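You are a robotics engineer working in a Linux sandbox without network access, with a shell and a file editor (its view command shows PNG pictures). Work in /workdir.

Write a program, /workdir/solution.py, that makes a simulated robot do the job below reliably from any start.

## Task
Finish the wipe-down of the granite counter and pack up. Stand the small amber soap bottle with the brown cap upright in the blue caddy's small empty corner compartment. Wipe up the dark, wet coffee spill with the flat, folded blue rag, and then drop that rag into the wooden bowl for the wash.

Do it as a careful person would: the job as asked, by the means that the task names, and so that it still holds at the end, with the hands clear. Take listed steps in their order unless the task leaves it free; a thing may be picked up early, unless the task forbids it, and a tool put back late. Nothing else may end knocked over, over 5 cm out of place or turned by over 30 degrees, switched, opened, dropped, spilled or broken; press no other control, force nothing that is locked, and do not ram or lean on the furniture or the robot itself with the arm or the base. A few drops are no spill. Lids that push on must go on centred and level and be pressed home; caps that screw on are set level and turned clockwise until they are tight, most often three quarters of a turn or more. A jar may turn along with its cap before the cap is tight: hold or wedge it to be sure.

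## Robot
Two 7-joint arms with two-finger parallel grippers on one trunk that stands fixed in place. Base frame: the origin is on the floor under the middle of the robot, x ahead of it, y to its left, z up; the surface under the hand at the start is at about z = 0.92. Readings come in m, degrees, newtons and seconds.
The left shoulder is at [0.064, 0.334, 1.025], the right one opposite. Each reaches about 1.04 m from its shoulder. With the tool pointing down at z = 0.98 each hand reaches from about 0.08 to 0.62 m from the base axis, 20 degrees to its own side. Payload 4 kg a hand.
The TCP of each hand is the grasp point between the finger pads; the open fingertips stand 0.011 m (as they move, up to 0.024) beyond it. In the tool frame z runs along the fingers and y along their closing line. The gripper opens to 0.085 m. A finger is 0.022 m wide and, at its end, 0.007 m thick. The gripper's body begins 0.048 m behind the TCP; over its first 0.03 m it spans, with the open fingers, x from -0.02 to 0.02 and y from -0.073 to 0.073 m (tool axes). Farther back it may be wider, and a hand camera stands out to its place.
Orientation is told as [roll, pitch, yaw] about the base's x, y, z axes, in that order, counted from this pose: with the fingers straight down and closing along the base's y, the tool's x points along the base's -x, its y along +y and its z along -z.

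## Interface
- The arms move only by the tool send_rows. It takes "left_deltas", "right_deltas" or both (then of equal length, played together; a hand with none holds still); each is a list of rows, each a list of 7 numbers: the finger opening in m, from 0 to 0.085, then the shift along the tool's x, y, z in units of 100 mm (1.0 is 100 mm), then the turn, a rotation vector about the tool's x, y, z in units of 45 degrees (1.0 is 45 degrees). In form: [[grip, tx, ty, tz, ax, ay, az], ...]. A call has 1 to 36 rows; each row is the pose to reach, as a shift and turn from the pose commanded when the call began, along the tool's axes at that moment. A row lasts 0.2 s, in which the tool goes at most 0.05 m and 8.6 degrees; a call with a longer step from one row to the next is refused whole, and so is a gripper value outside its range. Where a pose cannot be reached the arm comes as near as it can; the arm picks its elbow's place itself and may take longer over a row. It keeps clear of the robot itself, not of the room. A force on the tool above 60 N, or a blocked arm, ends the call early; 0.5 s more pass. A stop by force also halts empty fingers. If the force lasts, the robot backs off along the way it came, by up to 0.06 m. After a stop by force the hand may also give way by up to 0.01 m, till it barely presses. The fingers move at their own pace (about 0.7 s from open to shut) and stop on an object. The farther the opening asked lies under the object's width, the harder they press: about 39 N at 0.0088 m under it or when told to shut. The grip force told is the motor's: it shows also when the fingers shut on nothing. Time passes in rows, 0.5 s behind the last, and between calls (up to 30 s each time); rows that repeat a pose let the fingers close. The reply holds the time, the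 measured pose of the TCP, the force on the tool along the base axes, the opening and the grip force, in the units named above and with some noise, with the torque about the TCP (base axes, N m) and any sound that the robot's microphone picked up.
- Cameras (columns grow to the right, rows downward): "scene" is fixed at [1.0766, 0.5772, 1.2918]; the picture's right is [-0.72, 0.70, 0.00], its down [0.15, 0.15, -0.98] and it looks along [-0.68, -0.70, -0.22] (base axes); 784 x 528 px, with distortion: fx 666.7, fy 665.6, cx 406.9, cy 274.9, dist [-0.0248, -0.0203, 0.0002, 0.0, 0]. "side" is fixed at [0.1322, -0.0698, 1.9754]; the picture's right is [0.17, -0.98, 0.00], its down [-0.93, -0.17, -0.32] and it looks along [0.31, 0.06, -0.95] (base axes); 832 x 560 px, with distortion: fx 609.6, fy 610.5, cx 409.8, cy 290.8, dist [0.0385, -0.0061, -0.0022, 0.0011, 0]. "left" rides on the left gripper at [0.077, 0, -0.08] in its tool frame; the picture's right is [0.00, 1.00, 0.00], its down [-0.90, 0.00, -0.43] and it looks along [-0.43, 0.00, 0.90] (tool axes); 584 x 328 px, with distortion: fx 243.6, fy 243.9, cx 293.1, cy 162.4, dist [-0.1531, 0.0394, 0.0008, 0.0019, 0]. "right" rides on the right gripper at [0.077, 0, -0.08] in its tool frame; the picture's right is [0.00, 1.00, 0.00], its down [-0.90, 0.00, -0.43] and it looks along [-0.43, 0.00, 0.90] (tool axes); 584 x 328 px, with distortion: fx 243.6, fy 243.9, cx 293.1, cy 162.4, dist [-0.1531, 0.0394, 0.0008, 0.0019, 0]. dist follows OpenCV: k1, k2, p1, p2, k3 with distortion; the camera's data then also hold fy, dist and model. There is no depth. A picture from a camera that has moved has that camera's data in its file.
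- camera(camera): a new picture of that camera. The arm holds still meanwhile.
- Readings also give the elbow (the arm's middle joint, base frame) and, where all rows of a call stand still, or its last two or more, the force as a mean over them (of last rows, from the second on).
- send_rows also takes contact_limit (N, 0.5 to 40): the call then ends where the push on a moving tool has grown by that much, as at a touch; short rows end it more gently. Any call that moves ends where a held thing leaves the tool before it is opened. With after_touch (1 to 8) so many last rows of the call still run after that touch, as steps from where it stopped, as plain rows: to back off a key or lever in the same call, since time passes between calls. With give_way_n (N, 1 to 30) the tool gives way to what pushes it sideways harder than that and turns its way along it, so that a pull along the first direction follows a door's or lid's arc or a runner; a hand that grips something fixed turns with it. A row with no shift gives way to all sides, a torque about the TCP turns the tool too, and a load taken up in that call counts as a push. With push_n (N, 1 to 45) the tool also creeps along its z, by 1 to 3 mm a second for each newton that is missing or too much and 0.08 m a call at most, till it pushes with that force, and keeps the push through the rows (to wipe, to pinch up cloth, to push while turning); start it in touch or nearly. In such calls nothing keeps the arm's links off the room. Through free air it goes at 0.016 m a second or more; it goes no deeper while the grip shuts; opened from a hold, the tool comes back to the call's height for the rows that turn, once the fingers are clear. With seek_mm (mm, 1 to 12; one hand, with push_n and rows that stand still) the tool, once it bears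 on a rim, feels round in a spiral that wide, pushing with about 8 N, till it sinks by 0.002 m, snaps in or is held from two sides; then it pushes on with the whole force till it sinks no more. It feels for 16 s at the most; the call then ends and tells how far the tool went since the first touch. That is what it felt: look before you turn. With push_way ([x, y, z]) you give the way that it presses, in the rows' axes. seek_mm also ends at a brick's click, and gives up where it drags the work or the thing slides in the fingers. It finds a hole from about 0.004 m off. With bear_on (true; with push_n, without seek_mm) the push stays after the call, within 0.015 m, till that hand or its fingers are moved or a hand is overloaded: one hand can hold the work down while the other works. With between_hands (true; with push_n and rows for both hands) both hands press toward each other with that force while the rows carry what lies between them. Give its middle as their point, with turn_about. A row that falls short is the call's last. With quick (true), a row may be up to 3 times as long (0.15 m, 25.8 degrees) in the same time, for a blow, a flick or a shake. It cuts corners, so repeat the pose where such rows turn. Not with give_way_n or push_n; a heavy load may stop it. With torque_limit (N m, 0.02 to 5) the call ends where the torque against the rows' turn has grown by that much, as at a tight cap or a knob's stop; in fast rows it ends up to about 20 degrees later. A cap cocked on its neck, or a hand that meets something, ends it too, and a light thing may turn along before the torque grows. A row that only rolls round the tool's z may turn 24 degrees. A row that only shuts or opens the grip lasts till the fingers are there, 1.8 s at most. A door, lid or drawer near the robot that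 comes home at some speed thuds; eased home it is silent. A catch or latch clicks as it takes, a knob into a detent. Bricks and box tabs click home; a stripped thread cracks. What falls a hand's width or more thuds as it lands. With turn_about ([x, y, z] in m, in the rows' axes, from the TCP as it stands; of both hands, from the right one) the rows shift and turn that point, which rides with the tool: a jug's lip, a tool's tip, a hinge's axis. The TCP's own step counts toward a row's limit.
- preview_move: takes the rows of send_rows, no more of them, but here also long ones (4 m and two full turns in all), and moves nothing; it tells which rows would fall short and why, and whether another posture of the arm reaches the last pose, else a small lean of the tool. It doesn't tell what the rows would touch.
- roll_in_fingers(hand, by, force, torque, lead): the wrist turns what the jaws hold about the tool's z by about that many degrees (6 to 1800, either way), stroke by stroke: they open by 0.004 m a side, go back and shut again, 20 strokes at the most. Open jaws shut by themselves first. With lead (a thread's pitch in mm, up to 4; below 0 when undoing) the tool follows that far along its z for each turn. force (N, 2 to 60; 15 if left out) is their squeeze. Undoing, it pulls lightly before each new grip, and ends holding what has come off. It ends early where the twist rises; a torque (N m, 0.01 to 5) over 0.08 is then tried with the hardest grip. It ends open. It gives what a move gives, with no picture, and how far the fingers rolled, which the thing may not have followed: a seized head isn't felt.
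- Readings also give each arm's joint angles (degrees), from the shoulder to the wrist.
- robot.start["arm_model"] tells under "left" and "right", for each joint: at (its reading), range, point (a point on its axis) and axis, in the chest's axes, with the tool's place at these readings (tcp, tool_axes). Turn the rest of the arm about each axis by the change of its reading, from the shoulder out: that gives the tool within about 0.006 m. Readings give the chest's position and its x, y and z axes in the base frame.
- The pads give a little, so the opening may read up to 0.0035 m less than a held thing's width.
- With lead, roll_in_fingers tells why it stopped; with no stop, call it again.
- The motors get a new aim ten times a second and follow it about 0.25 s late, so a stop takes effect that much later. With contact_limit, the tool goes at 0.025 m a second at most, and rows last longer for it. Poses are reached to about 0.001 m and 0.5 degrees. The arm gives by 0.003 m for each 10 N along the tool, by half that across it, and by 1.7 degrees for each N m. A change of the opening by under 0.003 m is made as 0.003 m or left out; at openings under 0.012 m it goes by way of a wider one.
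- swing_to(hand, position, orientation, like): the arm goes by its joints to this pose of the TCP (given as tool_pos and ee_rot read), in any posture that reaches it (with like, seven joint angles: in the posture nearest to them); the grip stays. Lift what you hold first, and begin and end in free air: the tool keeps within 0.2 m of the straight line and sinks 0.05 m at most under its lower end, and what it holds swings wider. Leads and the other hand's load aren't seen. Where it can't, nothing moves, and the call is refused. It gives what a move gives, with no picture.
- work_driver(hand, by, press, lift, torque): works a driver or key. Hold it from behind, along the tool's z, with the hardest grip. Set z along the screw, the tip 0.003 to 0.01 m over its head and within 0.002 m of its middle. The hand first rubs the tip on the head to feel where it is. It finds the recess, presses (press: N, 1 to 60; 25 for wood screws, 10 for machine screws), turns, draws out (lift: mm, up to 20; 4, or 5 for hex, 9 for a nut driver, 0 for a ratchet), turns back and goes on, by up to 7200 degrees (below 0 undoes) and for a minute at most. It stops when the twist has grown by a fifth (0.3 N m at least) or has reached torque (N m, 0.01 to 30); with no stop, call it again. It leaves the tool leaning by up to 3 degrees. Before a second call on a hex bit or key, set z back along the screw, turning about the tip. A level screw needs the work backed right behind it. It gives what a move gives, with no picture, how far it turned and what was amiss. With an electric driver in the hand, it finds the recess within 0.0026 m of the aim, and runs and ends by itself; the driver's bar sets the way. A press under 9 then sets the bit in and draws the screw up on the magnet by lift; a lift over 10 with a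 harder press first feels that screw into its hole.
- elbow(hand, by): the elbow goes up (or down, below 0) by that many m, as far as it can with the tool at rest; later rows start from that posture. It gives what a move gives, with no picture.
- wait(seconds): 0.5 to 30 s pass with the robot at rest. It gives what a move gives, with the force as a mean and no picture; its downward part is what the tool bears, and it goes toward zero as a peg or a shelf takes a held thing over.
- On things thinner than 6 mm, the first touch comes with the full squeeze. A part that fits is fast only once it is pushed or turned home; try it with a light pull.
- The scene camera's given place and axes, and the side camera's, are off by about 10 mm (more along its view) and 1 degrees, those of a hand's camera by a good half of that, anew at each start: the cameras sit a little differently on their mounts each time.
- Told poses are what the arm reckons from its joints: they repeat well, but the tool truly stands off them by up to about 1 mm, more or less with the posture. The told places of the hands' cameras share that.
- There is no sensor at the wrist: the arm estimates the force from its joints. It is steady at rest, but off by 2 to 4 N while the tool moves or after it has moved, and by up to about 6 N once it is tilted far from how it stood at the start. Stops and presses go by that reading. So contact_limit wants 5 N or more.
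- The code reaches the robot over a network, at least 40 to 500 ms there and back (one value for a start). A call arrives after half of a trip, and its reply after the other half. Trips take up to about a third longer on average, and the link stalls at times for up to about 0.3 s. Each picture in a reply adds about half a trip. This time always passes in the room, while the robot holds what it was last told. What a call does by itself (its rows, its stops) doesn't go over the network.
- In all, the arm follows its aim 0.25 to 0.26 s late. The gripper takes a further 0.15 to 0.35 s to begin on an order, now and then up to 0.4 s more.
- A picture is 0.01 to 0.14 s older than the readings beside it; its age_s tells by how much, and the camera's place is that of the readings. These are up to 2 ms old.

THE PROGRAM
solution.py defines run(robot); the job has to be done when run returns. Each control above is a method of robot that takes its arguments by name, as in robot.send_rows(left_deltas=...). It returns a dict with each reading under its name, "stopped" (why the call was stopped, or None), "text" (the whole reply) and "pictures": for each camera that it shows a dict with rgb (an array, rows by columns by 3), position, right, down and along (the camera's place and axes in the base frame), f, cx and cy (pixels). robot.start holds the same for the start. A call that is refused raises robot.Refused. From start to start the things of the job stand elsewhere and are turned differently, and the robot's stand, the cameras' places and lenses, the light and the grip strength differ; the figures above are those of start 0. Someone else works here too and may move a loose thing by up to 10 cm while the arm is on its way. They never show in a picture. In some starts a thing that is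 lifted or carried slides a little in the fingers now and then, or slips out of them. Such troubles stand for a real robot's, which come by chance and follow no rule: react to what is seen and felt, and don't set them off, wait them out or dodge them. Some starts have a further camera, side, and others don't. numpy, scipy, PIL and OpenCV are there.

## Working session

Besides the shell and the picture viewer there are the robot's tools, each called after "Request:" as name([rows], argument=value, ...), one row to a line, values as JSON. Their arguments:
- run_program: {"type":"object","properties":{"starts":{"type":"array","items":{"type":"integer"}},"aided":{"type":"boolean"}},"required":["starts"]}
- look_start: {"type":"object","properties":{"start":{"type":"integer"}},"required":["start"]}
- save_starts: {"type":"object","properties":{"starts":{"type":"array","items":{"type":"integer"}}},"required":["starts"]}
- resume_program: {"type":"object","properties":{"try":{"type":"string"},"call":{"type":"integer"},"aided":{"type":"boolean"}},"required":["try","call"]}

Start 0 reads:
time_s: 0.0
left_tool_pos: [0.3728, 0.0429, 1.2348]
left_ee_rot: [0.0, 0.2, -0.1]
left_force: [0.0, 0.0, 0.0]
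left_torque: [0.0, 0.0, 0.0]
left_opening: 0.0853
left_grasp_force: 0.0
left_joint angles: [40.9, 18.8, -2.3, 48.5, 0.7, 112.9, 137.2]
left_elbow: [0.166, 0.2452, 1.423]
right_tool_pos: [0.3628, -0.282, 1.1628]
right_ee_rot: [0.0, -0.1, 0.0]
right_force: [0.0, 0.0, 0.0]
right_torque: [0.0, 0.0, 0.0]
right_opening: 0.0853
right_grasp_force: 0.0
right_joint angles: [-59.5, 26.6, -106.2, 84.5, 26.1, 102.0, 137.3]
right_elbow: [0.1409, -0.4941, 1.404]
chest position: [-0.0, -0.0, 1.0248]
chest axes: [[1.0, -0.0004, 0.0], [0.0004, 1.0, 0.0], [0.0, 0.0, 1.0]]
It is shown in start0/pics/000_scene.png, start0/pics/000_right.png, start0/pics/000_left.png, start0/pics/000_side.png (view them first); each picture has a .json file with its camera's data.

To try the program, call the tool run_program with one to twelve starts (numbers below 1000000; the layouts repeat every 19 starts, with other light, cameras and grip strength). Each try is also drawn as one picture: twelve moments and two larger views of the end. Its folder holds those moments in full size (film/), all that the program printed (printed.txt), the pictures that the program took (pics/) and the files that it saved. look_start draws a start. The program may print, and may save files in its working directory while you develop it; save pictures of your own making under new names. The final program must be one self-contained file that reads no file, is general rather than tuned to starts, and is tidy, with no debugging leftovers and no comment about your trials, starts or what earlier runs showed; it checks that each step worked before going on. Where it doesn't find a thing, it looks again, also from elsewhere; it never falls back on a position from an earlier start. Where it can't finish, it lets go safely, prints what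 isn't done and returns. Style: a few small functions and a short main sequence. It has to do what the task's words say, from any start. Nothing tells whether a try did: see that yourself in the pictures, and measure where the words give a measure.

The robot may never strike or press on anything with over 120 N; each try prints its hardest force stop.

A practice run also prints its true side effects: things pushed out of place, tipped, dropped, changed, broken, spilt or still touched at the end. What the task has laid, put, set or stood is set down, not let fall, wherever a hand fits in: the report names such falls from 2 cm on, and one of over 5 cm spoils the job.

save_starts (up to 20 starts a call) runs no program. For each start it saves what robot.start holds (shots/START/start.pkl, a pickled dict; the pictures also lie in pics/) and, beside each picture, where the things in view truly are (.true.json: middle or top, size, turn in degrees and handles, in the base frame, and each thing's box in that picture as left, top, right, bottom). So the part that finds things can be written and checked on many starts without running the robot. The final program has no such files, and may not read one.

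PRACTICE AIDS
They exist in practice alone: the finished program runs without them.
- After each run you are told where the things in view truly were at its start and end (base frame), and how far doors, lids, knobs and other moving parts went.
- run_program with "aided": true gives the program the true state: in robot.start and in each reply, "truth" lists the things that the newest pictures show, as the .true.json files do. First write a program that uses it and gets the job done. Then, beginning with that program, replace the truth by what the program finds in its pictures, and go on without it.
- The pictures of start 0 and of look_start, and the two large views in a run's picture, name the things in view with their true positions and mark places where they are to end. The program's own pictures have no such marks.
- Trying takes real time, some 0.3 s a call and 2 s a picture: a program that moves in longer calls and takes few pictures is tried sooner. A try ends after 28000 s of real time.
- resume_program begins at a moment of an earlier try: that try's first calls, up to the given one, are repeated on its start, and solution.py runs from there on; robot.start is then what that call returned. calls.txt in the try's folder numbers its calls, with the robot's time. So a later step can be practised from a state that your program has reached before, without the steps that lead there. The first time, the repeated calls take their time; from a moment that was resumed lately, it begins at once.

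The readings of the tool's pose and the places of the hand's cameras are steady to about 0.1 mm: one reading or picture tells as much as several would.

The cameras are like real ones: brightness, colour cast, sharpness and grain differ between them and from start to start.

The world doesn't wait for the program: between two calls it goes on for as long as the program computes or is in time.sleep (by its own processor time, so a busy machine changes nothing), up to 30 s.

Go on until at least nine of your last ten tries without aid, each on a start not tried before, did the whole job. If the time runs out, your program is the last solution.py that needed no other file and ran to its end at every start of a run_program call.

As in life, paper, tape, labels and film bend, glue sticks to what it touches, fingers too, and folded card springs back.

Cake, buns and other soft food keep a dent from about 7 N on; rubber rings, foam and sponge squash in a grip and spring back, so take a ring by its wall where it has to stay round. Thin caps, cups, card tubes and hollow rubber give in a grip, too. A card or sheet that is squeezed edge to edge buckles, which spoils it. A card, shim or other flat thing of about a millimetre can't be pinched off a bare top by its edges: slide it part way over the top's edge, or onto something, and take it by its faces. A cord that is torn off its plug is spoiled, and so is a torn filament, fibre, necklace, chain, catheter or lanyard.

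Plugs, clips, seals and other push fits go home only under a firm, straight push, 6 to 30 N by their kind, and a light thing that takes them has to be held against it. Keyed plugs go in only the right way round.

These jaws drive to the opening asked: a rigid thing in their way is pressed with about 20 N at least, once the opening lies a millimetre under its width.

```bash
cd /workdir; ls -laR . | head -50; cat start0/pics/*.json; nproc; free -g; python3 -V
```

```text
.:
total 16
drwxr-xr-x  4 agent agent 4096 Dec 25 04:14 .
drwxr-xr-x 22 root  root  4096 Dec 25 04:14 ..
drwxr-xr-x  2 agent agent 4096 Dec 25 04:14 pics
drwxr-xr-x  3 agent agent 4096 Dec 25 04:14 start0

./pics:
total 8
drwxr-xr-x 2 agent agent 4096 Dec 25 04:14 .
drwxr-xr-x 4 agent agent 4096 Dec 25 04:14 ..

./start0:
total 12
drwxr-xr-x 3 agent agent 4096 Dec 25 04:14 .
drwxr-xr-x 4 agent agent 4096 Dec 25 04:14 ..
drwxr-xr-x 2 agent agent 4096 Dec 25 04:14 pics

./start0/pics:
total 2244
drwxr-xr-x 2 agent agent   4096 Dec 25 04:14 .
drwxr-xr-x 3 agent agent   4096 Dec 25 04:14 ..
-rw-r--r-- 1 agent agent    272 Jan  1  1970 000_left.json
-rw-r--r-- 1 agent agent 345611 Jan  1  1970 000_left.png
-rw-r--r-- 1 agent agent    274 Jan  1  1970 000_right.json
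-rw-r--r-- 1 agent agent 386708 Jan  1  1970 000_right.png
-rw-r--r-- 1 agent agent    273 Jan  1  1970 000_scene.json
-rw-r--r-- 1 agent agent 740509 Jan  1  1970 000_scene.png
-rw-r--r-- 1 agent agent    277 Jan  1  1970 000_side.json
-rw-r--r-- 1 agent agent 793309 Jan  1  1970 000_side.png
{"position": [0.2962, 0.0436, 1.3151], "right": [0.0028, 1.0, 0.0008], "down": [0.9038, -0.0028, 0.428], "along": [0.428, -0.0004, -0.9038], "f": 243.6, "cx": 293.1, "cy": 162.4, "fy": 243.9, "dist": [-0.1531, 0.0394, 0.0008, 0.0019, 0], "model": "radial", "age_s": 0.025}{"position": [0.2868, -0.2808, 1.2435], "right": [0.0014, 1.0, 0.0009], "down": [0.9013, -0.0016, 0.4334], "along": [0.4334, 0.0002, -0.9013], "f": 243.6, "cx": 293.1, "cy": 162.4, "fy": 243.9, "dist": [-0.1531, 0.0394, 0.0008, 0.0019, 0], "model": "radial", "age_s": 0.026}{"position": [1.0766, 0.5772, 1.2918], "right": [-0.7155, 0.6986, 0.0], "down": [0.1506, 0.1543, -0.9765], "along": [-0.6822, -0.6987, -0.2156], "f": 666.7, "cx": 406.9, "cy": 274.9, "fy": 665.6, "dist": [-0.0248, -0.0203, 0.0002, 0.0, 0], "model": "radial", "age_s": 0.03}{"position": [0.1322, -0.0698, 1.9754], "right": [0.1747, -0.9846, 0.0], "down": [-0.9332, -0.1656, -0.3189], "along": [0.314, 0.0557, -0.9478], "f": 609.6, "cx": 409.8, "cy": 290.8, "fy": 610.5, "dist": [0.0385, -0.0061, -0.0022, 0.0011, 0], "model": "radial", "age_s": 0.028}2
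               total        used        free      shared  buff/cache   available
Mem:               3           0           3           0           0           3
Swap:              0           0           0
Python 3.13.15
```

View /workdir/start0/pics/000_scene.png

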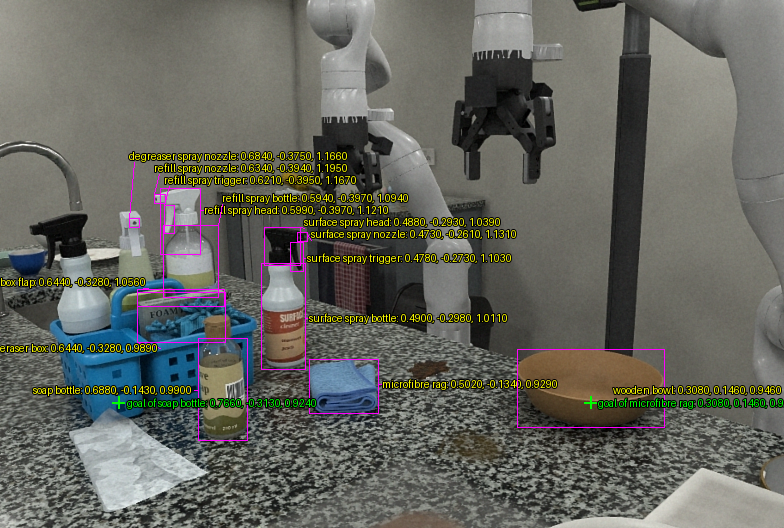

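View /workdir/start0/pics/000_side.png

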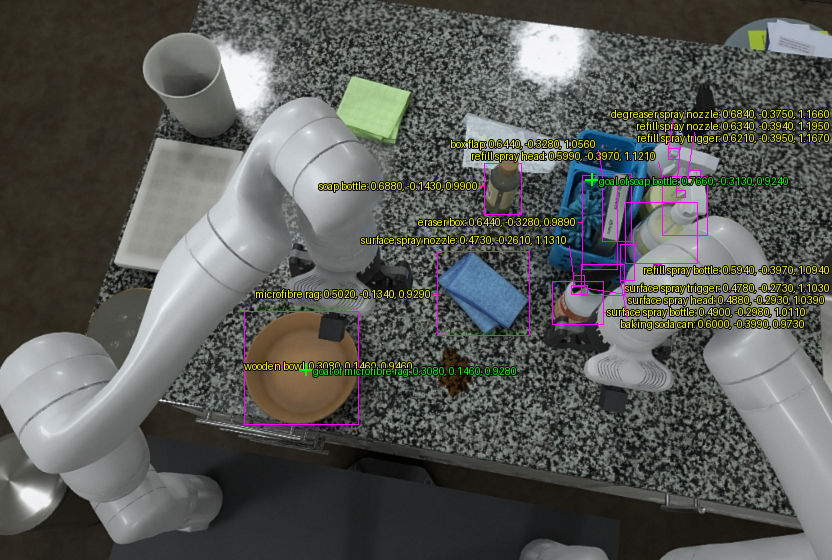

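View /workdir/start0/pics/000_left.png

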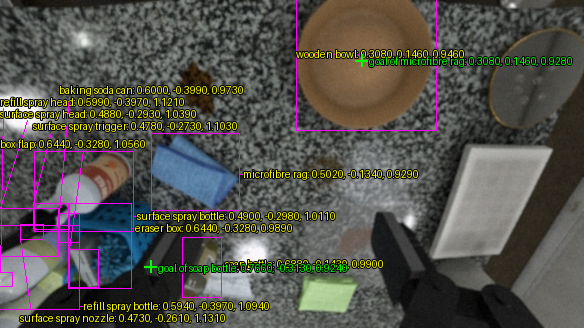

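View /workdir/start0/pics/000_right.png

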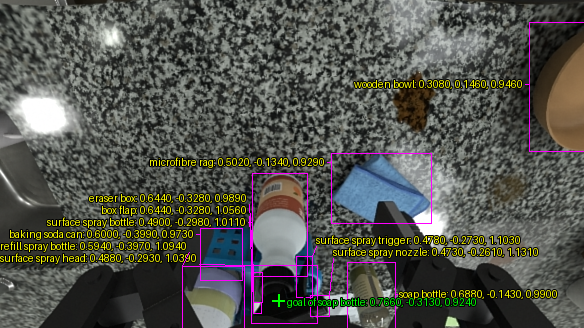

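Request:
save_starts(starts=[0,1,2,3,4,5,6,7,8,9,10,11,12,13,14,15,16,17,18])

```text
shots/0: start.pkl, pics/000_scene.true.json, pics/000_right.true.json, pics/000_left.true.json, pics/000_side.true.json
shots/1: start.pkl, pics/000_scene.true.json, pics/000_right.true.json, pics/000_left.true.json, pics/000_side.true.json
shots/2: start.pkl, pics/000_scene.true.json, pics/000_right.true.json, pics/000_left.true.json, pics/000_side.true.json
shots/3: start.pkl, pics/000_scene.true.json, pics/000_right.true.json, pics/000_left.true.json, pics/000_side.true.json
shots/4: start.pkl, pics/000_scene.true.json, pics/000_right.true.json, pics/000_left.true.json, pics/000_side.true.json
shots/5: start.pkl, pics/000_scene.true.json, pics/000_right.true.json, pics/000_left.true.json, pics/000_side.true.json
shots/6: start.pkl, pics/000_scene.true.json, pics/000_right.true.json, pics/000_left.true.json, pics/000_side.true.json
shots/7: start.pkl, pics/000_scene.true.json, pics/000_right.true.json, pics/000_left.true.json, pics/000_side.true.json
shots/8: start.pkl, pics/000_scene.true.json, pics/000_right.true.json, pics/000_left.true.json, pics/000_side.true.json
shots/9: start.pkl, pics/000_scene.true.json, pics/000_right.true.json, pics/000_left.true.json, pics/000_side.true.json
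shots/10: start.pkl, pics/000_scene.true.json, pics/000_right.true.json, pics/000_left.true.json, pics/000_side.true.json
shots/11: start.pkl, pics/000_scene.true.json, pics/000_right.true.json, pics/000_left.true.json, pics/000_side.true.json
shots/12: start.pkl, pics/000_scene.true.json, pics/000_right.true.json, pics/000_left.true.json, pics/000_side.true.json
shots/13: start.pkl, pics/000_scene.true.json, pics/000_right.true.json, pics/000_left.true.json, pics/000_side.true.json
shots/14: start.pkl, pics/000_scene.true.json, pics/000_right.true.json, pics/000_left.true.json, pics/000_side.true.json
shots/15: start.pkl, pics/000_scene.true.json, pics/000_right.true.json, pics/000_left.true.json, pics/000_side.true.json
shots/16: start.pkl, pics/000_scene.true.json, pics/000_right.true.json, pics/000_left.true.json, pics/000_side.true.json
shots/17: start.pkl, pics/000_scene.true.json, pics/000_right.true.json, pics/000_left.true.json, pics/000_side.true.json
shots/18: start.pkl, pics/000_scene.true.json, pics/000_right.true.json, pics/000_left.true.json, pics/000_side.true.json
```

```bash
cd /workdir; ls shots/0 shots/0/pics; cat shots/0/pics/000_side.true.json; echo; python3 -c "
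import pickle
d=pickle.load(open('shots/0/start.pkl','rb'))
for k,v in d.items():
    if k=='pictures':
        for c,p in v.items():
            print(c,{a:(b.shape if a=='rgb' else b) for a,b in p.items()})
    else: print(k,':',v)
"; pip list 2>/dev/null
```

```text
shots/0:
pics
start.pkl

shots/0/pics:
000_left.json
000_left.png
000_left.true.json
000_right.json
000_right.png
000_right.true.json
000_scene.json
000_scene.png
000_scene.true.json
000_side.json
000_side.png
000_side.true.json
{"time_s": 0.0, "things": [{"name": "soap bottle", "centre": [0.688, -0.143, 0.99], "size": [0.052, 0.051, 0.141], "yaw": 82.0, "tilt": 0, "foot_top_z": [0.92, 1.061], "box": [484, 163, 521, 214]}, {"name": "small caddy well", "top": [0.766, -0.313, 0.924], "size": [0.054, 0.082], "yaw": 174.0}, {"name": "microfibre rag", "centre": [0.502, -0.134, 0.929], "corners": [[0.5, -0.22, 0.932], [0.575, -0.105, 0.931], [0.513, -0.053, 0.933], [0.426, -0.153, 0.931]], "top_z": 0.944, "own_corners": [[0.495, -0.07, 0.942], [0.563, -0.096, 0.935], [0.566, -0.096, 0.931], [0.493, -0.072, 0.938]], "lies_open": 0.2, "box": [437, 251, 529, 335]}, {"name": "wooden bowl", "centre": [0.308, 0.146, 0.946], "size": [0.19, 0.185, 0.052], "yaw": -119.0, "tilt": 0, "foot_top_z": [0.92, 0.972], "box": [244, 311, 358, 424]}, {"name": "surface spray nozzle", "centre": [0.473, -0.261, 1.131], "handles": [[0.473, -0.26, 1.131]], "moves": "turns", "axis": [-0.41, 0.91, 0.0], "pivot": [0.473, -0.261, 1.131], "now": -0.0, "shut_open": [-90.0, 0.0], "box": [573, 275, 584, 286]}, {"name": "surface spray trigger", "centre": [0.478, -0.273, 1.103], "handles": [[0.477, -0.27, 1.095]], "moves": "turns", "axis": [-0.91, -0.41, 0.0], "pivot": [0.48, -0.275, 1.127], "now": -0.0, "shut_open": [0.0, 17.0], "box": [571, 285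, 587, 294]}, {"name": "surface spray head", "centre": [0.488, -0.293, 1.039], "size": [0.058, 0.034, 0.209], "yaw": -66.0, "tilt": 0, "foot_top_z": [0.934, 1.143], "box": [581, 264, 624, 295]}, {"name": "surface spray bottle", "centre": [0.49, -0.298, 1.011], "size": [0.065, 0.062, 0.182], "yaw": -66.0, "tilt": 0, "foot_top_z": [0.92, 1.102], "box": [552, 281, 603, 324]}, {"name": "refill spray head", "centre": [0.599, -0.397, 1.121], "size": [0.058, 0.034, 0.17], "yaw": -176.0, "tilt": 0, "foot_top_z": [1.036, 1.207], "box": [662, 176, 707, 235]}, {"name": "refill spray bottle", "centre": [0.594, -0.397, 1.094], "size": [0.08, 0.08, 0.144], "yaw": -176.0, "tilt": 0, "foot_top_z": [1.022, 1.166], "box": [625, 202, 697, 263]}, {"name": "refill spray trigger", "centre": [0.621, -0.395, 1.167], "handles": [[0.625, -0.395, 1.159]], "moves": "turns", "axis": [-0.07, 1.0, 0.0], "pivot": [0.619, -0.395, 1.19], "now": -0.0, "shut_open": [0.0, 17.0], "box": [676, 190, 685, 197]}, {"name": "refill spray nozzle", "centre": [0.634, -0.394, 1.195], "handles": [[0.635, -0.394, 1.195]], "moves": "turns", "axis": [1.0, 0.07, 0.0], "pivot": [0.634, -0.394, 1.195], "now": -0.0, "shut_open": [-90.0, 0.0], "box": [688, 170, 700, 178]}, {"name": "box flap", "centre": [0.644, -0.328, 1.056], "handles": [[0.645, -0.316, 1.056]], "moves": "turns", "axis": [0.99, -0.1, 0.0], "pivot": [0.642, -0.341, 1.056], "now": -0.0, "shut_open": [0.0, 170.0], "box": [602, 173, 631, 241]}, {"name": "baking soda can", "centre": [0.6, -0.399, 0.973], "size": [0.068, 0.068, 0.098], "yaw": 170.0, "tilt": 0, "foot_top_z": [0.924, 1.022], "box": [620, 244, 634, 280]}, {"name": "degreaser spray nozzle", "centre": [0.684, -0.375, 1.166], "handles": [[0.684, -0.374, 1.166]], "moves": "turns", "axis": [0.24, 0.97, 0.0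], "pivot": [0.684, -0.375, 1.166], "now": -90.0, "shut_open": [-90.0, 0.0], "box": [668, 148, 679, 159]}, {"name": "eraser box", "centre": [0.644, -0.328, 0.989], "size": [0.121, 0.025, 0.131], "yaw": 174.0, "tilt": 0, "foot_top_z": [0.924, 1.055], "box": [582, 175, 617, 269]}]}
stopped : None
text : time_s: 0.0
left_tool_pos: [0.3728, 0.0429, 1.2348]
left_ee_rot: [0.0, 0.2, -0.1]
left_force: [0.0, 0.0, 0.0]
left_torque: [0.0, 0.0, 0.0]
left_opening: 0.0853
left_grasp_force: 0.0
left_joint angles: [40.9, 18.8, -2.3, 48.5, 0.7, 112.9, 137.2]
left_elbow: [0.166, 0.2452, 1.423]
right_tool_pos: [0.3628, -0.282, 1.1628]
right_ee_rot: [0.0, -0.1, 0.0]
right_force: [0.0, 0.0, 0.0]
right_torque: [0.0, 0.0, 0.0]
right_opening: 0.0853
right_grasp_force: 0.0
right_joint angles: [-59.5, 26.6, -106.2, 84.5, 26.1, 102.0, 137.3]
right_elbow: [0.1409, -0.4941, 1.404]
chest position: [-0.0, -0.0, 1.0248]
chest axes: [[1.0, -0.0004, 0.0], [0.0004, 1.0, 0.0], [0.0, 0.0, 1.0]]
time_s : 0.0
left_tool_pos : [0.3728, 0.0429, 1.2348]
left_ee_rot : [0.0, 0.2, -0.1]
left_force : [0.0, 0.0, 0.0]
left_torque : [0.0, 0.0, 0.0]
left_opening : 0.0853
left_grasp_force : 0.0
left_joint angles : [40.9, 18.8, -2.3, 48.5, 0.7, 112.9, 137.2]
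left_elbow : [0.166, 0.2452, 1.423]
right_tool_pos : [0.3628, -0.282, 1.1628]
right_ee_rot : [0.0, -0.1, 0.0]
right_force : [0.0, 0.0, 0.0]
right_torque : [0.0, 0.0, 0.0]
right_opening : 0.0853
right_grasp_force : 0.0
right_joint angles : [-59.5, 26.6, -106.2, 84.5, 26.1, 102.0, 137.3]
right_elbow : [0.1409, -0.4941, 1.404]
chest position : [-0.0, -0.0, 1.0248]
chest axes : [[1.0, -0.0004, 0.0], [0.0004, 1.0, 0.0], [0.0, 0.0, 1.0]]
scene {'position': array([1.0766, 0.5772, 1.2918]), 'right': array([-0.7155,  0.6986,  0.    ]), 'down': array([ 0.1506,  0.1543, -0.9765]), 'along': array([-0.6822, -0.6987, -0.2156]), 'f': 666.7, 'cx': 406.9, 'cy': 274.9, 'fy': 665.6, 'dist': array([-0.0248, -0.0203,  0.0002,  0.    ,  0.    ]), 'model': 'radial', 'age_s': 0.03, 'rgb': (528, 784, 3)}
right {'position': array([ 0.2868, -0.2808,  1.2435]), 'right': array([1.4e-03, 1.0e+00, 9.0e-04]), 'down': array([ 0.9013, -0.0016,  0.4334]), 'along': array([ 4.334e-01,  2.000e-04, -9.013e-01]), 'f': 243.6, 'cx': 293.1, 'cy': 162.4, 'fy': 243.9, 'dist': array([-0.1531,  0.0394,  0.0008,  0.0019,  0.    ]), 'model': 'radial', 'age_s': 0.026, 'rgb': (328, 584, 3)}
left {'position': array([0.2962, 0.0436, 1.3151]), 'right': array([2.8e-03, 1.0e+00, 8.0e-04]), 'down': array([ 0.9038, -0.0028,  0.428 ]), 'along': array([ 4.280e-01, -4.000e-04, -9.038e-01]), 'f': 243.6, 'cx': 293.1, 'cy': 162.4, 'fy': 243.9, 'dist': array([-0.1531,  0.0394,  0.0008,  0.0019,  0.    ]), 'model': 'radial', 'age_s': 0.025, 'rgb': (328, 584, 3)}
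side {'position': array([ 0.1322, -0.0698,  1.9754]), 'right': array([ 0.1747, -0.9846,  0.    ]), 'down': array([-0.9332, -0.1656, -0.3189]), 'along': array([ 0.314 ,  0.0557, -0.9478]), 'f': 609.6, 'cx': 409.8, 'cy': 290.8, 'fy': 610.5, 'dist': array([ 0.0385, -0.0061, -0.0022,  0.0011,  0.    ]), 'model': 'radial', 'age_s': 0.028, 'rgb': (560, 832, 3)}
arm_model : {'left': {'at': [40.93, 18.85, -2.34, 48.48, 0.65, 112.86, 137.2], 'range': [[-175.0, 175.0], [-126.0, 126.0], [-175.0, 175.0], [2.0, 145.0], [-175.0, 175.0], [-117.0, 117.0], [-175.0, 175.0]], 'point': [[0.06, 0.33, -0.1284], [0.0635, 0.3341, 0.0], [0.119, 0.2944, 0.1991], [0.166, 0.2452, 0.3983], [0.3027, 0.1098, 0.4788], [0.3743, 0.0432, 0.5196], [0.3735, 0.0431, 0.3522]], 'axis': [[0.0, 0.0, -1.0], [0.6551, 0.7556, 0.0], [0.2441, -0.2116, 0.9464], [0.6838, 0.7296, -0.0132], [0.6767, -0.6272, 0.3857], [0.6806, 0.7326, -0.0027], [-0.004, 0.0, -1.0]], 'slides': [False, False, False, False, False, False, False], 'tcp': [0.3729, 0.0431, 0.2101], 'tool_axes': [[-1.0, 0.0016, 0.004], [0.0016, 1.0, 0.0], [-0.004, 0.0, -1.0]]}, 'right': {'at': [-59.52, 26.58, -106.24, 84.53, 26.12, 102.01, 137.33], 'range': [[-175.0, 175.0], [-126.0, 126.0], [-175.0, 175.0], [2.0, 145.0], [-175.0, 175.0], [-117.0, 117.0], [-175.0, 175.0]], 'point': [[0.06, -0.33, -0.1284], [0.0554, -0.3327, 0.0], [0.0976, -0.4171, 0.1882], [0.1411, -0.4944, 0.379], [0.2866, -0.3524, 0.4255], [0.3626, -0.2821, 0.4477], [0.3629, -0.2819, 0.2802]], 'axis': [[0.0, 0.0, 1.0], [0.8618, 0.5073, 0.0], [-0.227, 0.3855, -0.8943], [-0.6766, 0.5981, 0.4295], [-0.719, -0.6626, -0.2097], [-0.6775, 0.7355, -0.0011], [-0.0019, -0.0003, 1.0]], 'slides': [False, False, False, False, False, False, False], 'tcp': [0.3631, -0.2819, 0.1382], 'tool_axes': [[-1.0, 0.0003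, -0.0019], [0.0003, 1.0, 0.0003], [0.0019, 0.0003, -1.0]]}}
```

```bash
cd /workdir; mkdir -p tools out; cat > tools/summ.py <<'E'
import pickle,json,glob,sys,numpy as np
for s in range(19):
    d=pickle.load(open(f'shots/{s}/start.pkl','rb'))
    T={}
    for f in glob.glob(f'shots/{s}/pics/*.true.json'):
        for t in json.load(open(f))['things']: T[t['name']]=t
    print('==',s,list(d['pictures']),d['left_tool_pos'],d['left_ee_rot'],d['right_tool_pos'],d['right_ee_rot'],d['chest position'], d['pictures']['scene']['position'])
    for n in T:
        t=T[n]
        if 'moves' in t or 'head' in n: continue
        print('   ',n,t.get('centre',t.get('top')),t.get('size'),t.get('yaw'),t.get('top_z',''),t.get('foot_top_z',''))
E
python3 tools/summ.py; python3 -c "import cv2,scipy,numpy;print(cv2.__version__,scipy.__version__,numpy.__version__)"; python3 -c "import matplotlib" ; python3 -c "import sklearn"
```

```text
== 0 ['scene', 'right', 'left', 'side'] [0.3728, 0.0429, 1.2348] [0.0, 0.2, -0.1] [0.3628, -0.282, 1.1628] [0.0, -0.1, 0.0] [-0.0, -0.0, 1.0248] [1.0766 0.5772 1.2918]
    soap bottle [0.688, -0.143, 0.99] [0.052, 0.051, 0.141] 82.0  [0.92, 1.061]
    small caddy well [0.766, -0.313, 0.924] [0.054, 0.082] 174.0  
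    microfibre rag [0.502, -0.134, 0.929] None None 0.944 
    wooden bowl [0.308, 0.146, 0.946] [0.19, 0.185, 0.052] -119.0  [0.92, 0.972]
    surface spray bottle [0.49, -0.298, 1.011] [0.065, 0.062, 0.182] -66.0  [0.92, 1.102]
    refill spray bottle [0.594, -0.397, 1.094] [0.08, 0.08, 0.144] -176.0  [1.022, 1.166]
    baking soda can [0.6, -0.399, 0.973] [0.068, 0.068, 0.098] 170.0  [0.924, 1.022]
    eraser box [0.644, -0.328, 0.989] [0.121, 0.025, 0.131] 174.0  [0.924, 1.055]
== 1 ['scene', 'right', 'left', 'side'] [0.3542, 0.1269, 1.1629] [0.0, 0.0, 0.0] [0.3105, -0.213, 1.2052] [0.0, 0.0, -0.1] [0.0002, 0.0002, 1.0249] [1.3212 0.1478 1.3985]
    soap bottle [0.399, -0.175, 0.99] [0.052, 0.051, 0.141] 84.0  [0.92, 1.061]
    small caddy well [0.766, -0.213, 0.924] [0.054, 0.082] 174.0  
    microfibre rag [0.502, -0.034, 0.929] None None 0.944 
    wooden bowl [0.566, 0.304, 0.946] [0.19, 0.185, 0.052] 94.0  [0.92, 0.972]
    cap [0.399, -0.175, 1.055] [0.03, 0.03, 0.018] 84.0  [1.046, 1.064]
    surface spray bottle [0.49, -0.198, 1.011] [0.065, 0.062, 0.182] -66.0  [0.92, 1.102]
    refill spray bottle [0.594, -0.297, 1.094] [0.08, 0.08, 0.144] -176.0  [1.022, 1.166]
    baking soda can [0.6, -0.299, 0.973] [0.068, 0.068, 0.098] 170.0  [0.924, 1.022]
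== 2 ['scene', 'right', 'left', 'side'] [0.3376, 0.166, 1.2336] [0.0, 0.0, 0.0] [0.3625, -0.0999, 1.1627] [0.0, 0.0, 0.0] [0.0003, -0.0, 1.0248] [ 1.3662 -0.3156  1.4328]
    soap bottle [0.581, 0.073, 0.99] [0.052, 0.051, 0.141] -45.0  [0.92, 1.061]
    small caddy well [0.534, 0.213, 0.924] [0.054, 0.082] -6.0  
    microfibre rag [0.453, -0.232, 0.927] None None 0.943 
    wooden bowl [0.682, -0.22, 0.946] [0.19, 0.185, 0.052] -24.0  [0.92, 0.972]
    cap [0.581, 0.073, 1.055] [0.03, 0.03, 0.018] -45.0  [1.046, 1.064]
    used dryer sheet [0.485, 0.061, 0.925] None None 0.955 
    window spray bottle [0.548, 0.318, 1.032] [0.07, 0.066, 0.214] 4.0  [0.924, 1.141]
== 3 ['scene', 'right', 'left', 'side'] [0.3268, 0.1866, 1.2073] [-0.1, -0.1, 0.0] [0.3589, -0.1123, 1.1632] [0.0, 0.0, 0.1] [0.0, -0.0, 1.0248] [ 1.4171 -0.4166  1.4011]
    soap bottle [0.938, 0.164, 0.99] [0.052, 0.051, 0.141] -9.0  [0.92, 1.061]
    small caddy well [0.534, 0.213, 0.924] [0.054, 0.082] -6.0  
    microfibre rag [0.453, -0.232, 0.927] None None 0.943 
    wooden bowl [0.894, -0.234, 0.946] [0.19, 0.185, 0.052] -36.0  [0.92, 0.972]
    used dryer sheet [0.485, 0.061, 0.925] None None 0.955 
    window spray bottle [0.548, 0.318, 1.032] [0.07, 0.066, 0.214] 4.0  [0.924, 1.141]
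== 4 ['scene', 'right', 'left', 'side'] [0.3658, 0.0871, 1.1625] [0.0, 0.0, 0.0] [0.4018, -0.2235, 1.1626] [0.0, -0.1, 0.0] [-0.0001, 0.0002, 1.0248] [0.7799 0.8102 1.3522]
    soap bottle [0.39, -0.15, 0.99] [0.052, 0.051, 0.141] 148.0  [0.92, 1.061]
    small caddy well [0.766, -0.213, 0.924] [0.054, 0.082] 174.0  
    microfibre rag [0.502, -0.034, 0.929] None None 0.944 
    wooden bowl [0.469, 0.201, 0.946] [0.19, 0.185, 0.052] -56.0  [0.92, 0.972]
    cap [0.39, -0.15, 1.055] [0.03, 0.03, 0.018] 148.0  [1.046, 1.064]
    surface spray bottle [0.49, -0.198, 1.011] [0.065, 0.062, 0.182] -66.0  [0.92, 1.102]
    refill spray bottle [0.594, -0.297, 1.094] [0.08, 0.08, 0.144] -176.0  [1.022, 1.166]
    baking soda can [0.6, -0.299, 0.973] [0.068, 0.068, 0.098] 170.0  [0.924, 1.022]
== 5 ['scene', 'right', 'left', 'side'] [0.3472, 0.1429, 1.1629] [0.0, 0.0, -0.1] [0.3249, -0.1891, 1.2074] [0.0, 0.0, 0.0] [-0.0001, -0.0001, 1.0248] [1.3213 0.1221 1.3339]
    soap bottle [0.681, -0.055, 0.99] [0.052, 0.051, 0.141] 22.0  [0.92, 1.061]
    small caddy well [0.766, -0.213, 0.924] [0.054, 0.082] 174.0  
    microfibre rag [0.502, -0.034, 0.929] None None 0.944 
    wooden bowl [0.328, 0.277, 0.946] [0.19, 0.185, 0.052] -101.0  [0.92, 0.972]
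    surface spray bottle [0.49, -0.198, 1.011] [0.065, 0.062, 0.182] -66.0  [0.92, 1.102]
    refill spray bottle [0.594, -0.297, 1.094] [0.08, 0.08, 0.144] -176.0  [1.022, 1.166]
== 6 ['scene', 'right', 'left', 'side'] [0.3473, 0.1432, 1.1624] [0.0, 0.1, -0.2] [0.3593, -0.1113, 1.1624] [0.0, 0.0, 0.1] [-0.0001, 0.0, 1.0248] [1.1154 0.6264 1.4634]
    soap bottle [0.629, -0.016, 0.99] [0.052, 0.051, 0.141] 59.0  [0.92, 1.061]
    small caddy well [0.766, -0.213, 0.924] [0.054, 0.082] 174.0  
    microfibre rag [0.502, -0.034, 0.929] None None 0.944 
    wooden bowl [0.526, 0.298, 0.946] [0.19, 0.185, 0.052] -23.0  [0.92, 0.972]
    surface spray bottle [0.49, -0.198, 1.011] [0.065, 0.062, 0.182] -66.0  [0.92, 1.102]
    cap [0.629, -0.016, 1.055] [0.03, 0.03, 0.018] 59.0  [1.046, 1.064]
    refill spray bottle [0.594, -0.297, 1.094] [0.08, 0.08, 0.144] -176.0  [1.022, 1.166]
    dusting mitt [0.646, -0.187, 0.971] None None 1.041 
== 7 ['scene', 'right', 'left', 'side'] [0.4186, 0.1897, 1.163] [0.0, 0.0, 0.0] [0.3427, -0.1554, 1.1961] [0.0, 0.0, 0.0] [-0.0001, -0.0, 1.0249] [ 0.8992 -0.882   1.3016]
    soap bottle [0.902, 0.196, 0.99] [0.052, 0.051, 0.141] 12.0  [0.92, 1.061]
    small caddy well [0.534, 0.213, 0.924] [0.054, 0.082] -6.0  
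    microfibre rag [0.798, 0.034, 0.929] None None 0.944 
    wooden bowl [0.868, -0.281, 0.946] [0.19, 0.185, 0.052] 10.0  [0.92, 0.972]
    window spray bottle [0.548, 0.318, 1.032] [0.07, 0.066, 0.214] 4.0  [0.924, 1.141]
    used dryer sheet [0.485, 0.061, 0.925] None None 0.955 
    cleaning caddy [0.621, 0.257, 1.002] [0.246, 0.215, 0.164] -6.0  [0.92, 1.084]
== 8 ['scene', 'right', 'left', 'side'] [0.3485, 0.1428, 1.2017] [-0.2, -0.2, 0.2] [0.3234, -0.1937, 1.1886] [0.1, -0.2, -0.3] [-0.0001, -0.0001, 1.0248] [1.3198 0.2493 1.3038]
    soap bottle [0.715, -0.089, 0.99] [0.052, 0.051, 0.141] -5.0  [0.92, 1.061]
    small caddy well [0.766, -0.213, 0.924] [0.054, 0.082] 174.0  
    microfibre rag [0.502, -0.034, 0.929] None None 0.944 
    wooden bowl [0.491, 0.207, 0.946] [0.19, 0.185, 0.052] -48.0  [0.92, 0.972]
    surface spray bottle [0.49, -0.198, 1.011] [0.065, 0.062, 0.182] -66.0  [0.92, 1.102]
    refill spray bottle [0.594, -0.297, 1.094] [0.08, 0.08, 0.144] -176.0  [1.022, 1.166]
    baking soda can [0.6, -0.299, 0.973] [0.068, 0.068, 0.098] 170.0  [0.924, 1.022]
== 9 ['scene', 'right', 'left', 'side'] [0.3616, 0.1014, 1.1622] [0.1, 0.1, 0.0] [0.411, -0.2063, 1.1634] [0.1, -0.1, 0.0] [0.0002, 0.0, 1.0249] [0.1091 0.6785 1.2766]
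    soap bottle [0.633, -0.057, 0.99] [0.052, 0.051, 0.141] -127.0  [0.92, 1.061]
    small caddy well [0.766, -0.213, 0.924] [0.054, 0.082] 174.0  
    microfibre rag [0.502, -0.034, 0.929] None None 0.944 
    wooden bowl [0.566, 0.152, 0.946] [0.19, 0.185, 0.052] 93.0  [0.92, 0.972]
    surface spray bottle [0.49, -0.198, 1.011] [0.065, 0.062, 0.182] -66.0  [0.92, 1.102]
    refill spray bottle [0.594, -0.297, 1.094] [0.08, 0.08, 0.144] -176.0  [1.022, 1.166]
    baking soda can [0.6, -0.299, 0.973] [0.068, 0.068, 0.098] 170.0  [0.924, 1.022]
== 10 ['scene', 'right', 'left', 'side'] [0.4579, 0.0413, 1.1627] [0.1, 0.0, -0.1] [0.3657, -0.2785, 1.1841] [0.0, 0.0, -0.1] [0.0001, -0.0002, 1.025] [0.9137 0.6845 1.3662]
    soap bottle [0.393, -0.287, 0.99] [0.052, 0.051, 0.141] -5.0  [0.92, 1.061]
    small caddy well [0.766, -0.313, 0.924] [0.054, 0.082] 174.0  
    microfibre rag [0.502, -0.134, 0.929] None None 0.944 
    wooden bowl [0.376, 0.164, 0.946] [0.19, 0.185, 0.052] -92.0  [0.92, 0.972]
    cap [0.393, -0.287, 1.055] [0.03, 0.03, 0.018] -5.0  [1.046, 1.064]
    surface spray bottle [0.49, -0.298, 1.011] [0.065, 0.062, 0.182] -66.0  [0.92, 1.102]
    refill spray bottle [0.594, -0.397, 1.094] [0.08, 0.08, 0.144] -176.0  [1.022, 1.166]
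== 11 ['scene', 'right', 'left', 'side'] [0.3539, 0.128, 1.1622] [0.0, 0.0, -0.1] [0.3253, -0.1892, 1.1911] [0.0, 0.0, -0.1] [-0.0001, 0.0001, 1.0248] [0.6851 0.8517 1.3565]
    soap bottle [0.383, -0.198, 0.99] [0.052, 0.051, 0.141] 161.0  [0.92, 1.061]
    small caddy well [0.766, -0.213, 0.924] [0.054, 0.082] 174.0  
    microfibre rag [0.502, -0.034, 0.929] None None 0.944 
    wooden bowl [0.531, 0.23, 0.946] [0.19, 0.185, 0.052] 95.0  [0.92, 0.972]
    cap [0.383, -0.198, 1.055] [0.03, 0.03, 0.018] 161.0  [1.046, 1.064]
    surface spray bottle [0.49, -0.198, 1.011] [0.065, 0.062, 0.182] -66.0  [0.92, 1.102]
    refill spray bottle [0.594, -0.297, 1.094] [0.08, 0.08, 0.144] -176.0  [1.022, 1.166]
    baking soda can [0.6, -0.299, 0.973] [0.068, 0.068, 0.098] 170.0  [0.924, 1.022]
== 12 ['scene', 'right', 'left', 'side'] [0.3447, 0.1507, 1.1627] [0.0, 0.0, 0.0] [0.3466, -0.1464, 1.2052] [0.0, 0.0, 0.0] [0.0, 0.0002, 1.0248] [ 0.6128 -0.8622  1.2348]
    soap bottle [0.696, 0.068, 0.99] [0.052, 0.051, 0.141] 156.0  [0.92, 1.061]
    small caddy well [0.534, 0.213, 0.924] [0.054, 0.082] -6.0  
    microfibre rag [0.453, -0.232, 0.927] None None 0.943 
    wooden bowl [0.73, -0.189, 0.946] [0.19, 0.185, 0.052] 16.0  [0.92, 0.972]
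    used dryer sheet [0.485, 0.061, 0.925] None None 0.955 
    window spray bottle [0.548, 0.318, 1.032] [0.07, 0.066, 0.214] 4.0  [0.924, 1.141]
    cleaning caddy [0.621, 0.257, 1.002] [0.246, 0.215, 0.164] -6.0  [0.92, 1.084]
== 13 ['scene', 'right', 'left', 'side'] [0.4573, 0.0492, 1.1884] [0.0, 0.0, 0.0] [0.3567, -0.2907, 1.2233] [0.0, -0.1, -0.1] [-0.0001, -0.0, 1.0247] [0.689  0.8058 1.2636]
    soap bottle [0.436, -0.288, 0.99] [0.052, 0.051, 0.141] -30.0  [0.92, 1.061]
    small caddy well [0.766, -0.213, 0.924] [0.054, 0.082] 174.0  
    microfibre rag [0.502, -0.034, 0.929] None None 0.944 
    wooden bowl [0.476, 0.215, 0.946] [0.19, 0.185, 0.052] 74.0  [0.92, 0.972]
    cap [0.436, -0.288, 1.055] [0.03, 0.03, 0.018] -30.0  [1.046, 1.064]
    surface spray bottle [0.49, -0.198, 1.011] [0.065, 0.062, 0.182] -66.0  [0.92, 1.102]
    refill spray bottle [0.594, -0.297, 1.094] [0.08, 0.08, 0.144] -176.0  [1.022, 1.166]
== 14 ['scene', 'right', 'left', 'side'] [0.3569, 0.1185, 1.1627] [0.0, 0.0, -0.1] [0.309, -0.215, 1.2356] [0.0, -0.1, 0.3] [-0.0, 0.0001, 1.0249] [0.7766 0.7804 1.3726]
    soap bottle [0.665, -0.091, 0.99] [0.052, 0.051, 0.141] -162.0  [0.92, 1.061]
    small caddy well [0.766, -0.313, 0.924] [0.054, 0.082] 174.0  
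    microfibre rag [0.502, -0.134, 0.929] None None 0.944 
    wooden bowl [0.616, 0.218, 0.946] [0.19, 0.185, 0.052] -96.0  [0.92, 0.972]
    surface spray bottle [0.49, -0.298, 1.011] [0.065, 0.062, 0.182] -66.0  [0.92, 1.102]
    refill spray bottle [0.594, -0.397, 1.094] [0.08, 0.08, 0.144] -176.0  [1.022, 1.166]
    cap [0.665, -0.091, 1.055] [0.03, 0.03, 0.018] -162.0  [1.046, 1.064]
== 15 ['scene', 'right', 'left', 'side'] [0.3732, 0.0484, 1.2262] [-0.1, -0.1, 0.0] [0.3341, -0.3155, 1.189] [-0.5, -0.2, 0.1] [0.0002, -0.0001, 1.0248] [0.7134 0.7449 1.4047]
    soap bottle [0.379, -0.27, 0.99] [0.052, 0.051, 0.141] -66.0  [0.92, 1.061]
    small caddy well [0.766, -0.313, 0.924] [0.054, 0.082] 174.0  
    microfibre rag [0.502, -0.134, 0.929] None None 0.944 
    wooden bowl [0.493, 0.126, 0.946] [0.19, 0.185, 0.052] -60.0  [0.92, 0.972]
    cap [0.379, -0.27, 1.055] [0.03, 0.03, 0.018] -66.0  [1.046, 1.064]
    surface spray bottle [0.49, -0.298, 1.011] [0.065, 0.062, 0.182] -66.0  [0.92, 1.102]
    refill spray bottle [0.594, -0.397, 1.094] [0.08, 0.08, 0.144] -176.0  [1.022, 1.166]
    baking soda can [0.6, -0.399, 0.973] [0.068, 0.068, 0.098] 170.0  [0.924, 1.022]
== 16 ['scene', 'right', 'left', 'side'] [0.4112, 0.2055, 1.1626] [0.0, 0.0, 0.0] [0.3515, -0.1337, 1.2083] [0.0, 0.1, -0.1] [-0.0001, 0.0, 1.025] [ 0.6806 -0.9906  1.2424]
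    soap bottle [0.703, 0.059, 0.99] [0.052, 0.051, 0.141] -68.0  [0.92, 1.061]
    small caddy well [0.534, 0.213, 0.924] [0.054, 0.082] -6.0  
    microfibre rag [0.798, 0.034, 0.929] None None 0.944 
    wooden bowl [0.949, -0.264, 0.946] [0.19, 0.185, 0.052] 135.0  [0.92, 0.972]
    window spray bottle [0.548, 0.318, 1.032] [0.07, 0.066, 0.214] 4.0  [0.924, 1.141]
    cleaning caddy [0.621, 0.257, 1.002] [0.246, 0.215, 0.164] -6.0  [0.92, 1.084]
    degreaser spray bottle [0.625, 0.313, 1.031] [0.069, 0.076, 0.214] 76.0  [0.924, 1.138]
== 17 ['scene', 'right', 'left', 'side'] [0.3504, 0.1368, 1.1627] [-0.1, -0.1, -0.1] [0.3314, -0.1781, 1.2285] [0.0, 0.0, 0.0] [-0.0001, 0.0, 1.0249] [0.7888 1.1952 1.3236]
    soap bottle [0.671, 0.0, 0.99] [0.052, 0.051, 0.141] -53.0  [0.92, 1.061]
    small caddy well [0.766, -0.213, 0.924] [0.054, 0.082] 174.0  
    microfibre rag [0.502, -0.034, 0.929] None None 0.944 
    wooden bowl [0.483, 0.247, 0.946] [0.19, 0.185, 0.052] -176.0  [0.92, 0.972]
    surface spray bottle [0.49, -0.198, 1.011] [0.065, 0.062, 0.182] -66.0  [0.92, 1.102]
    refill spray bottle [0.594, -0.297, 1.094] [0.08, 0.08, 0.144] -176.0  [1.022, 1.166]
    cap [0.671, 0.0, 1.055] [0.03, 0.03, 0.018] -53.0  [1.046, 1.064]
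== 18 ['scene', 'right', 'left', 'side'] [0.3518, 0.1328, 1.2091] [0.0, 0.0, -0.1] [0.3534, -0.1278, 1.1625] [0.1, 0.1, 0.0] [-0.0001, -0.0, 1.0249] [0.8879 0.6936 1.4104]
    soap bottle [0.636, -0.009, 0.99] [0.052, 0.051, 0.141] -35.0  [0.92, 1.061]
    small caddy well [0.766, -0.213, 0.924] [0.054, 0.082] 174.0  
    microfibre rag [0.502, -0.034, 0.929] None None 0.944 
    wooden bowl [0.638, 0.178, 0.946] [0.19, 0.185, 0.052] -97.0  [0.92, 0.972]
    surface spray bottle [0.49, -0.198, 1.011] [0.065, 0.062, 0.182] -66.0  [0.92, 1.102]
    refill spray bottle [0.594, -0.297, 1.094] [0.08, 0.08, 0.144] -176.0  [1.022, 1.166]
    cap [0.636, -0.009, 1.055] [0.03, 0.03, 0.018] -35.0  [1.046, 1.064]
    dusting mitt [0.646, -0.187, 0.971] None None 1.041 
4.12.0 1.16.1 2.3.5Traceback (most recent call last):
  File "<string>", line 1, in <module>
    import matplotlib
ModuleNotFoundError: No module named 'matplotlib'
Traceback (most recent call last):
  File "<string>", line 1, in <module>
    import sklearn
ModuleNotFoundError: No module named 'sklearn'
```

```bash
cd /workdir; cat > tools/mont.py <<'E'
import pickle,sys,numpy as np,cv2
cam=sys.argv[1]; starts=[int(a) for a in sys.argv[3:]]
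ims=[]
for s in starts:
    d=pickle.load(open(f'shots/{s}/start.pkl','rb'))
    if cam not in d['pictures']: continue
    im=d['pictures'][cam]['rgb'][:,:,::-1].copy()
    cv2.putText(im,str(s),(5,25),0,0.9,(0,255,255),2); ims.append(im)
n=2 if ims[0].shape[1]>600 else 3
while len(ims)%n: ims.append(ims[0]*0)
cv2.imwrite(sys.argv[2],np.vstack([np.hstack(ims[i:i+n]) for i in range(0,len(ims),n)]))
E
python3 tools/mont.py scene out/m1.png 0 1 2 3 4 5;python3 tools/mont.py side out/m2.png 0 1 2 3 4 5 6 7
```

```text
(no output)
```

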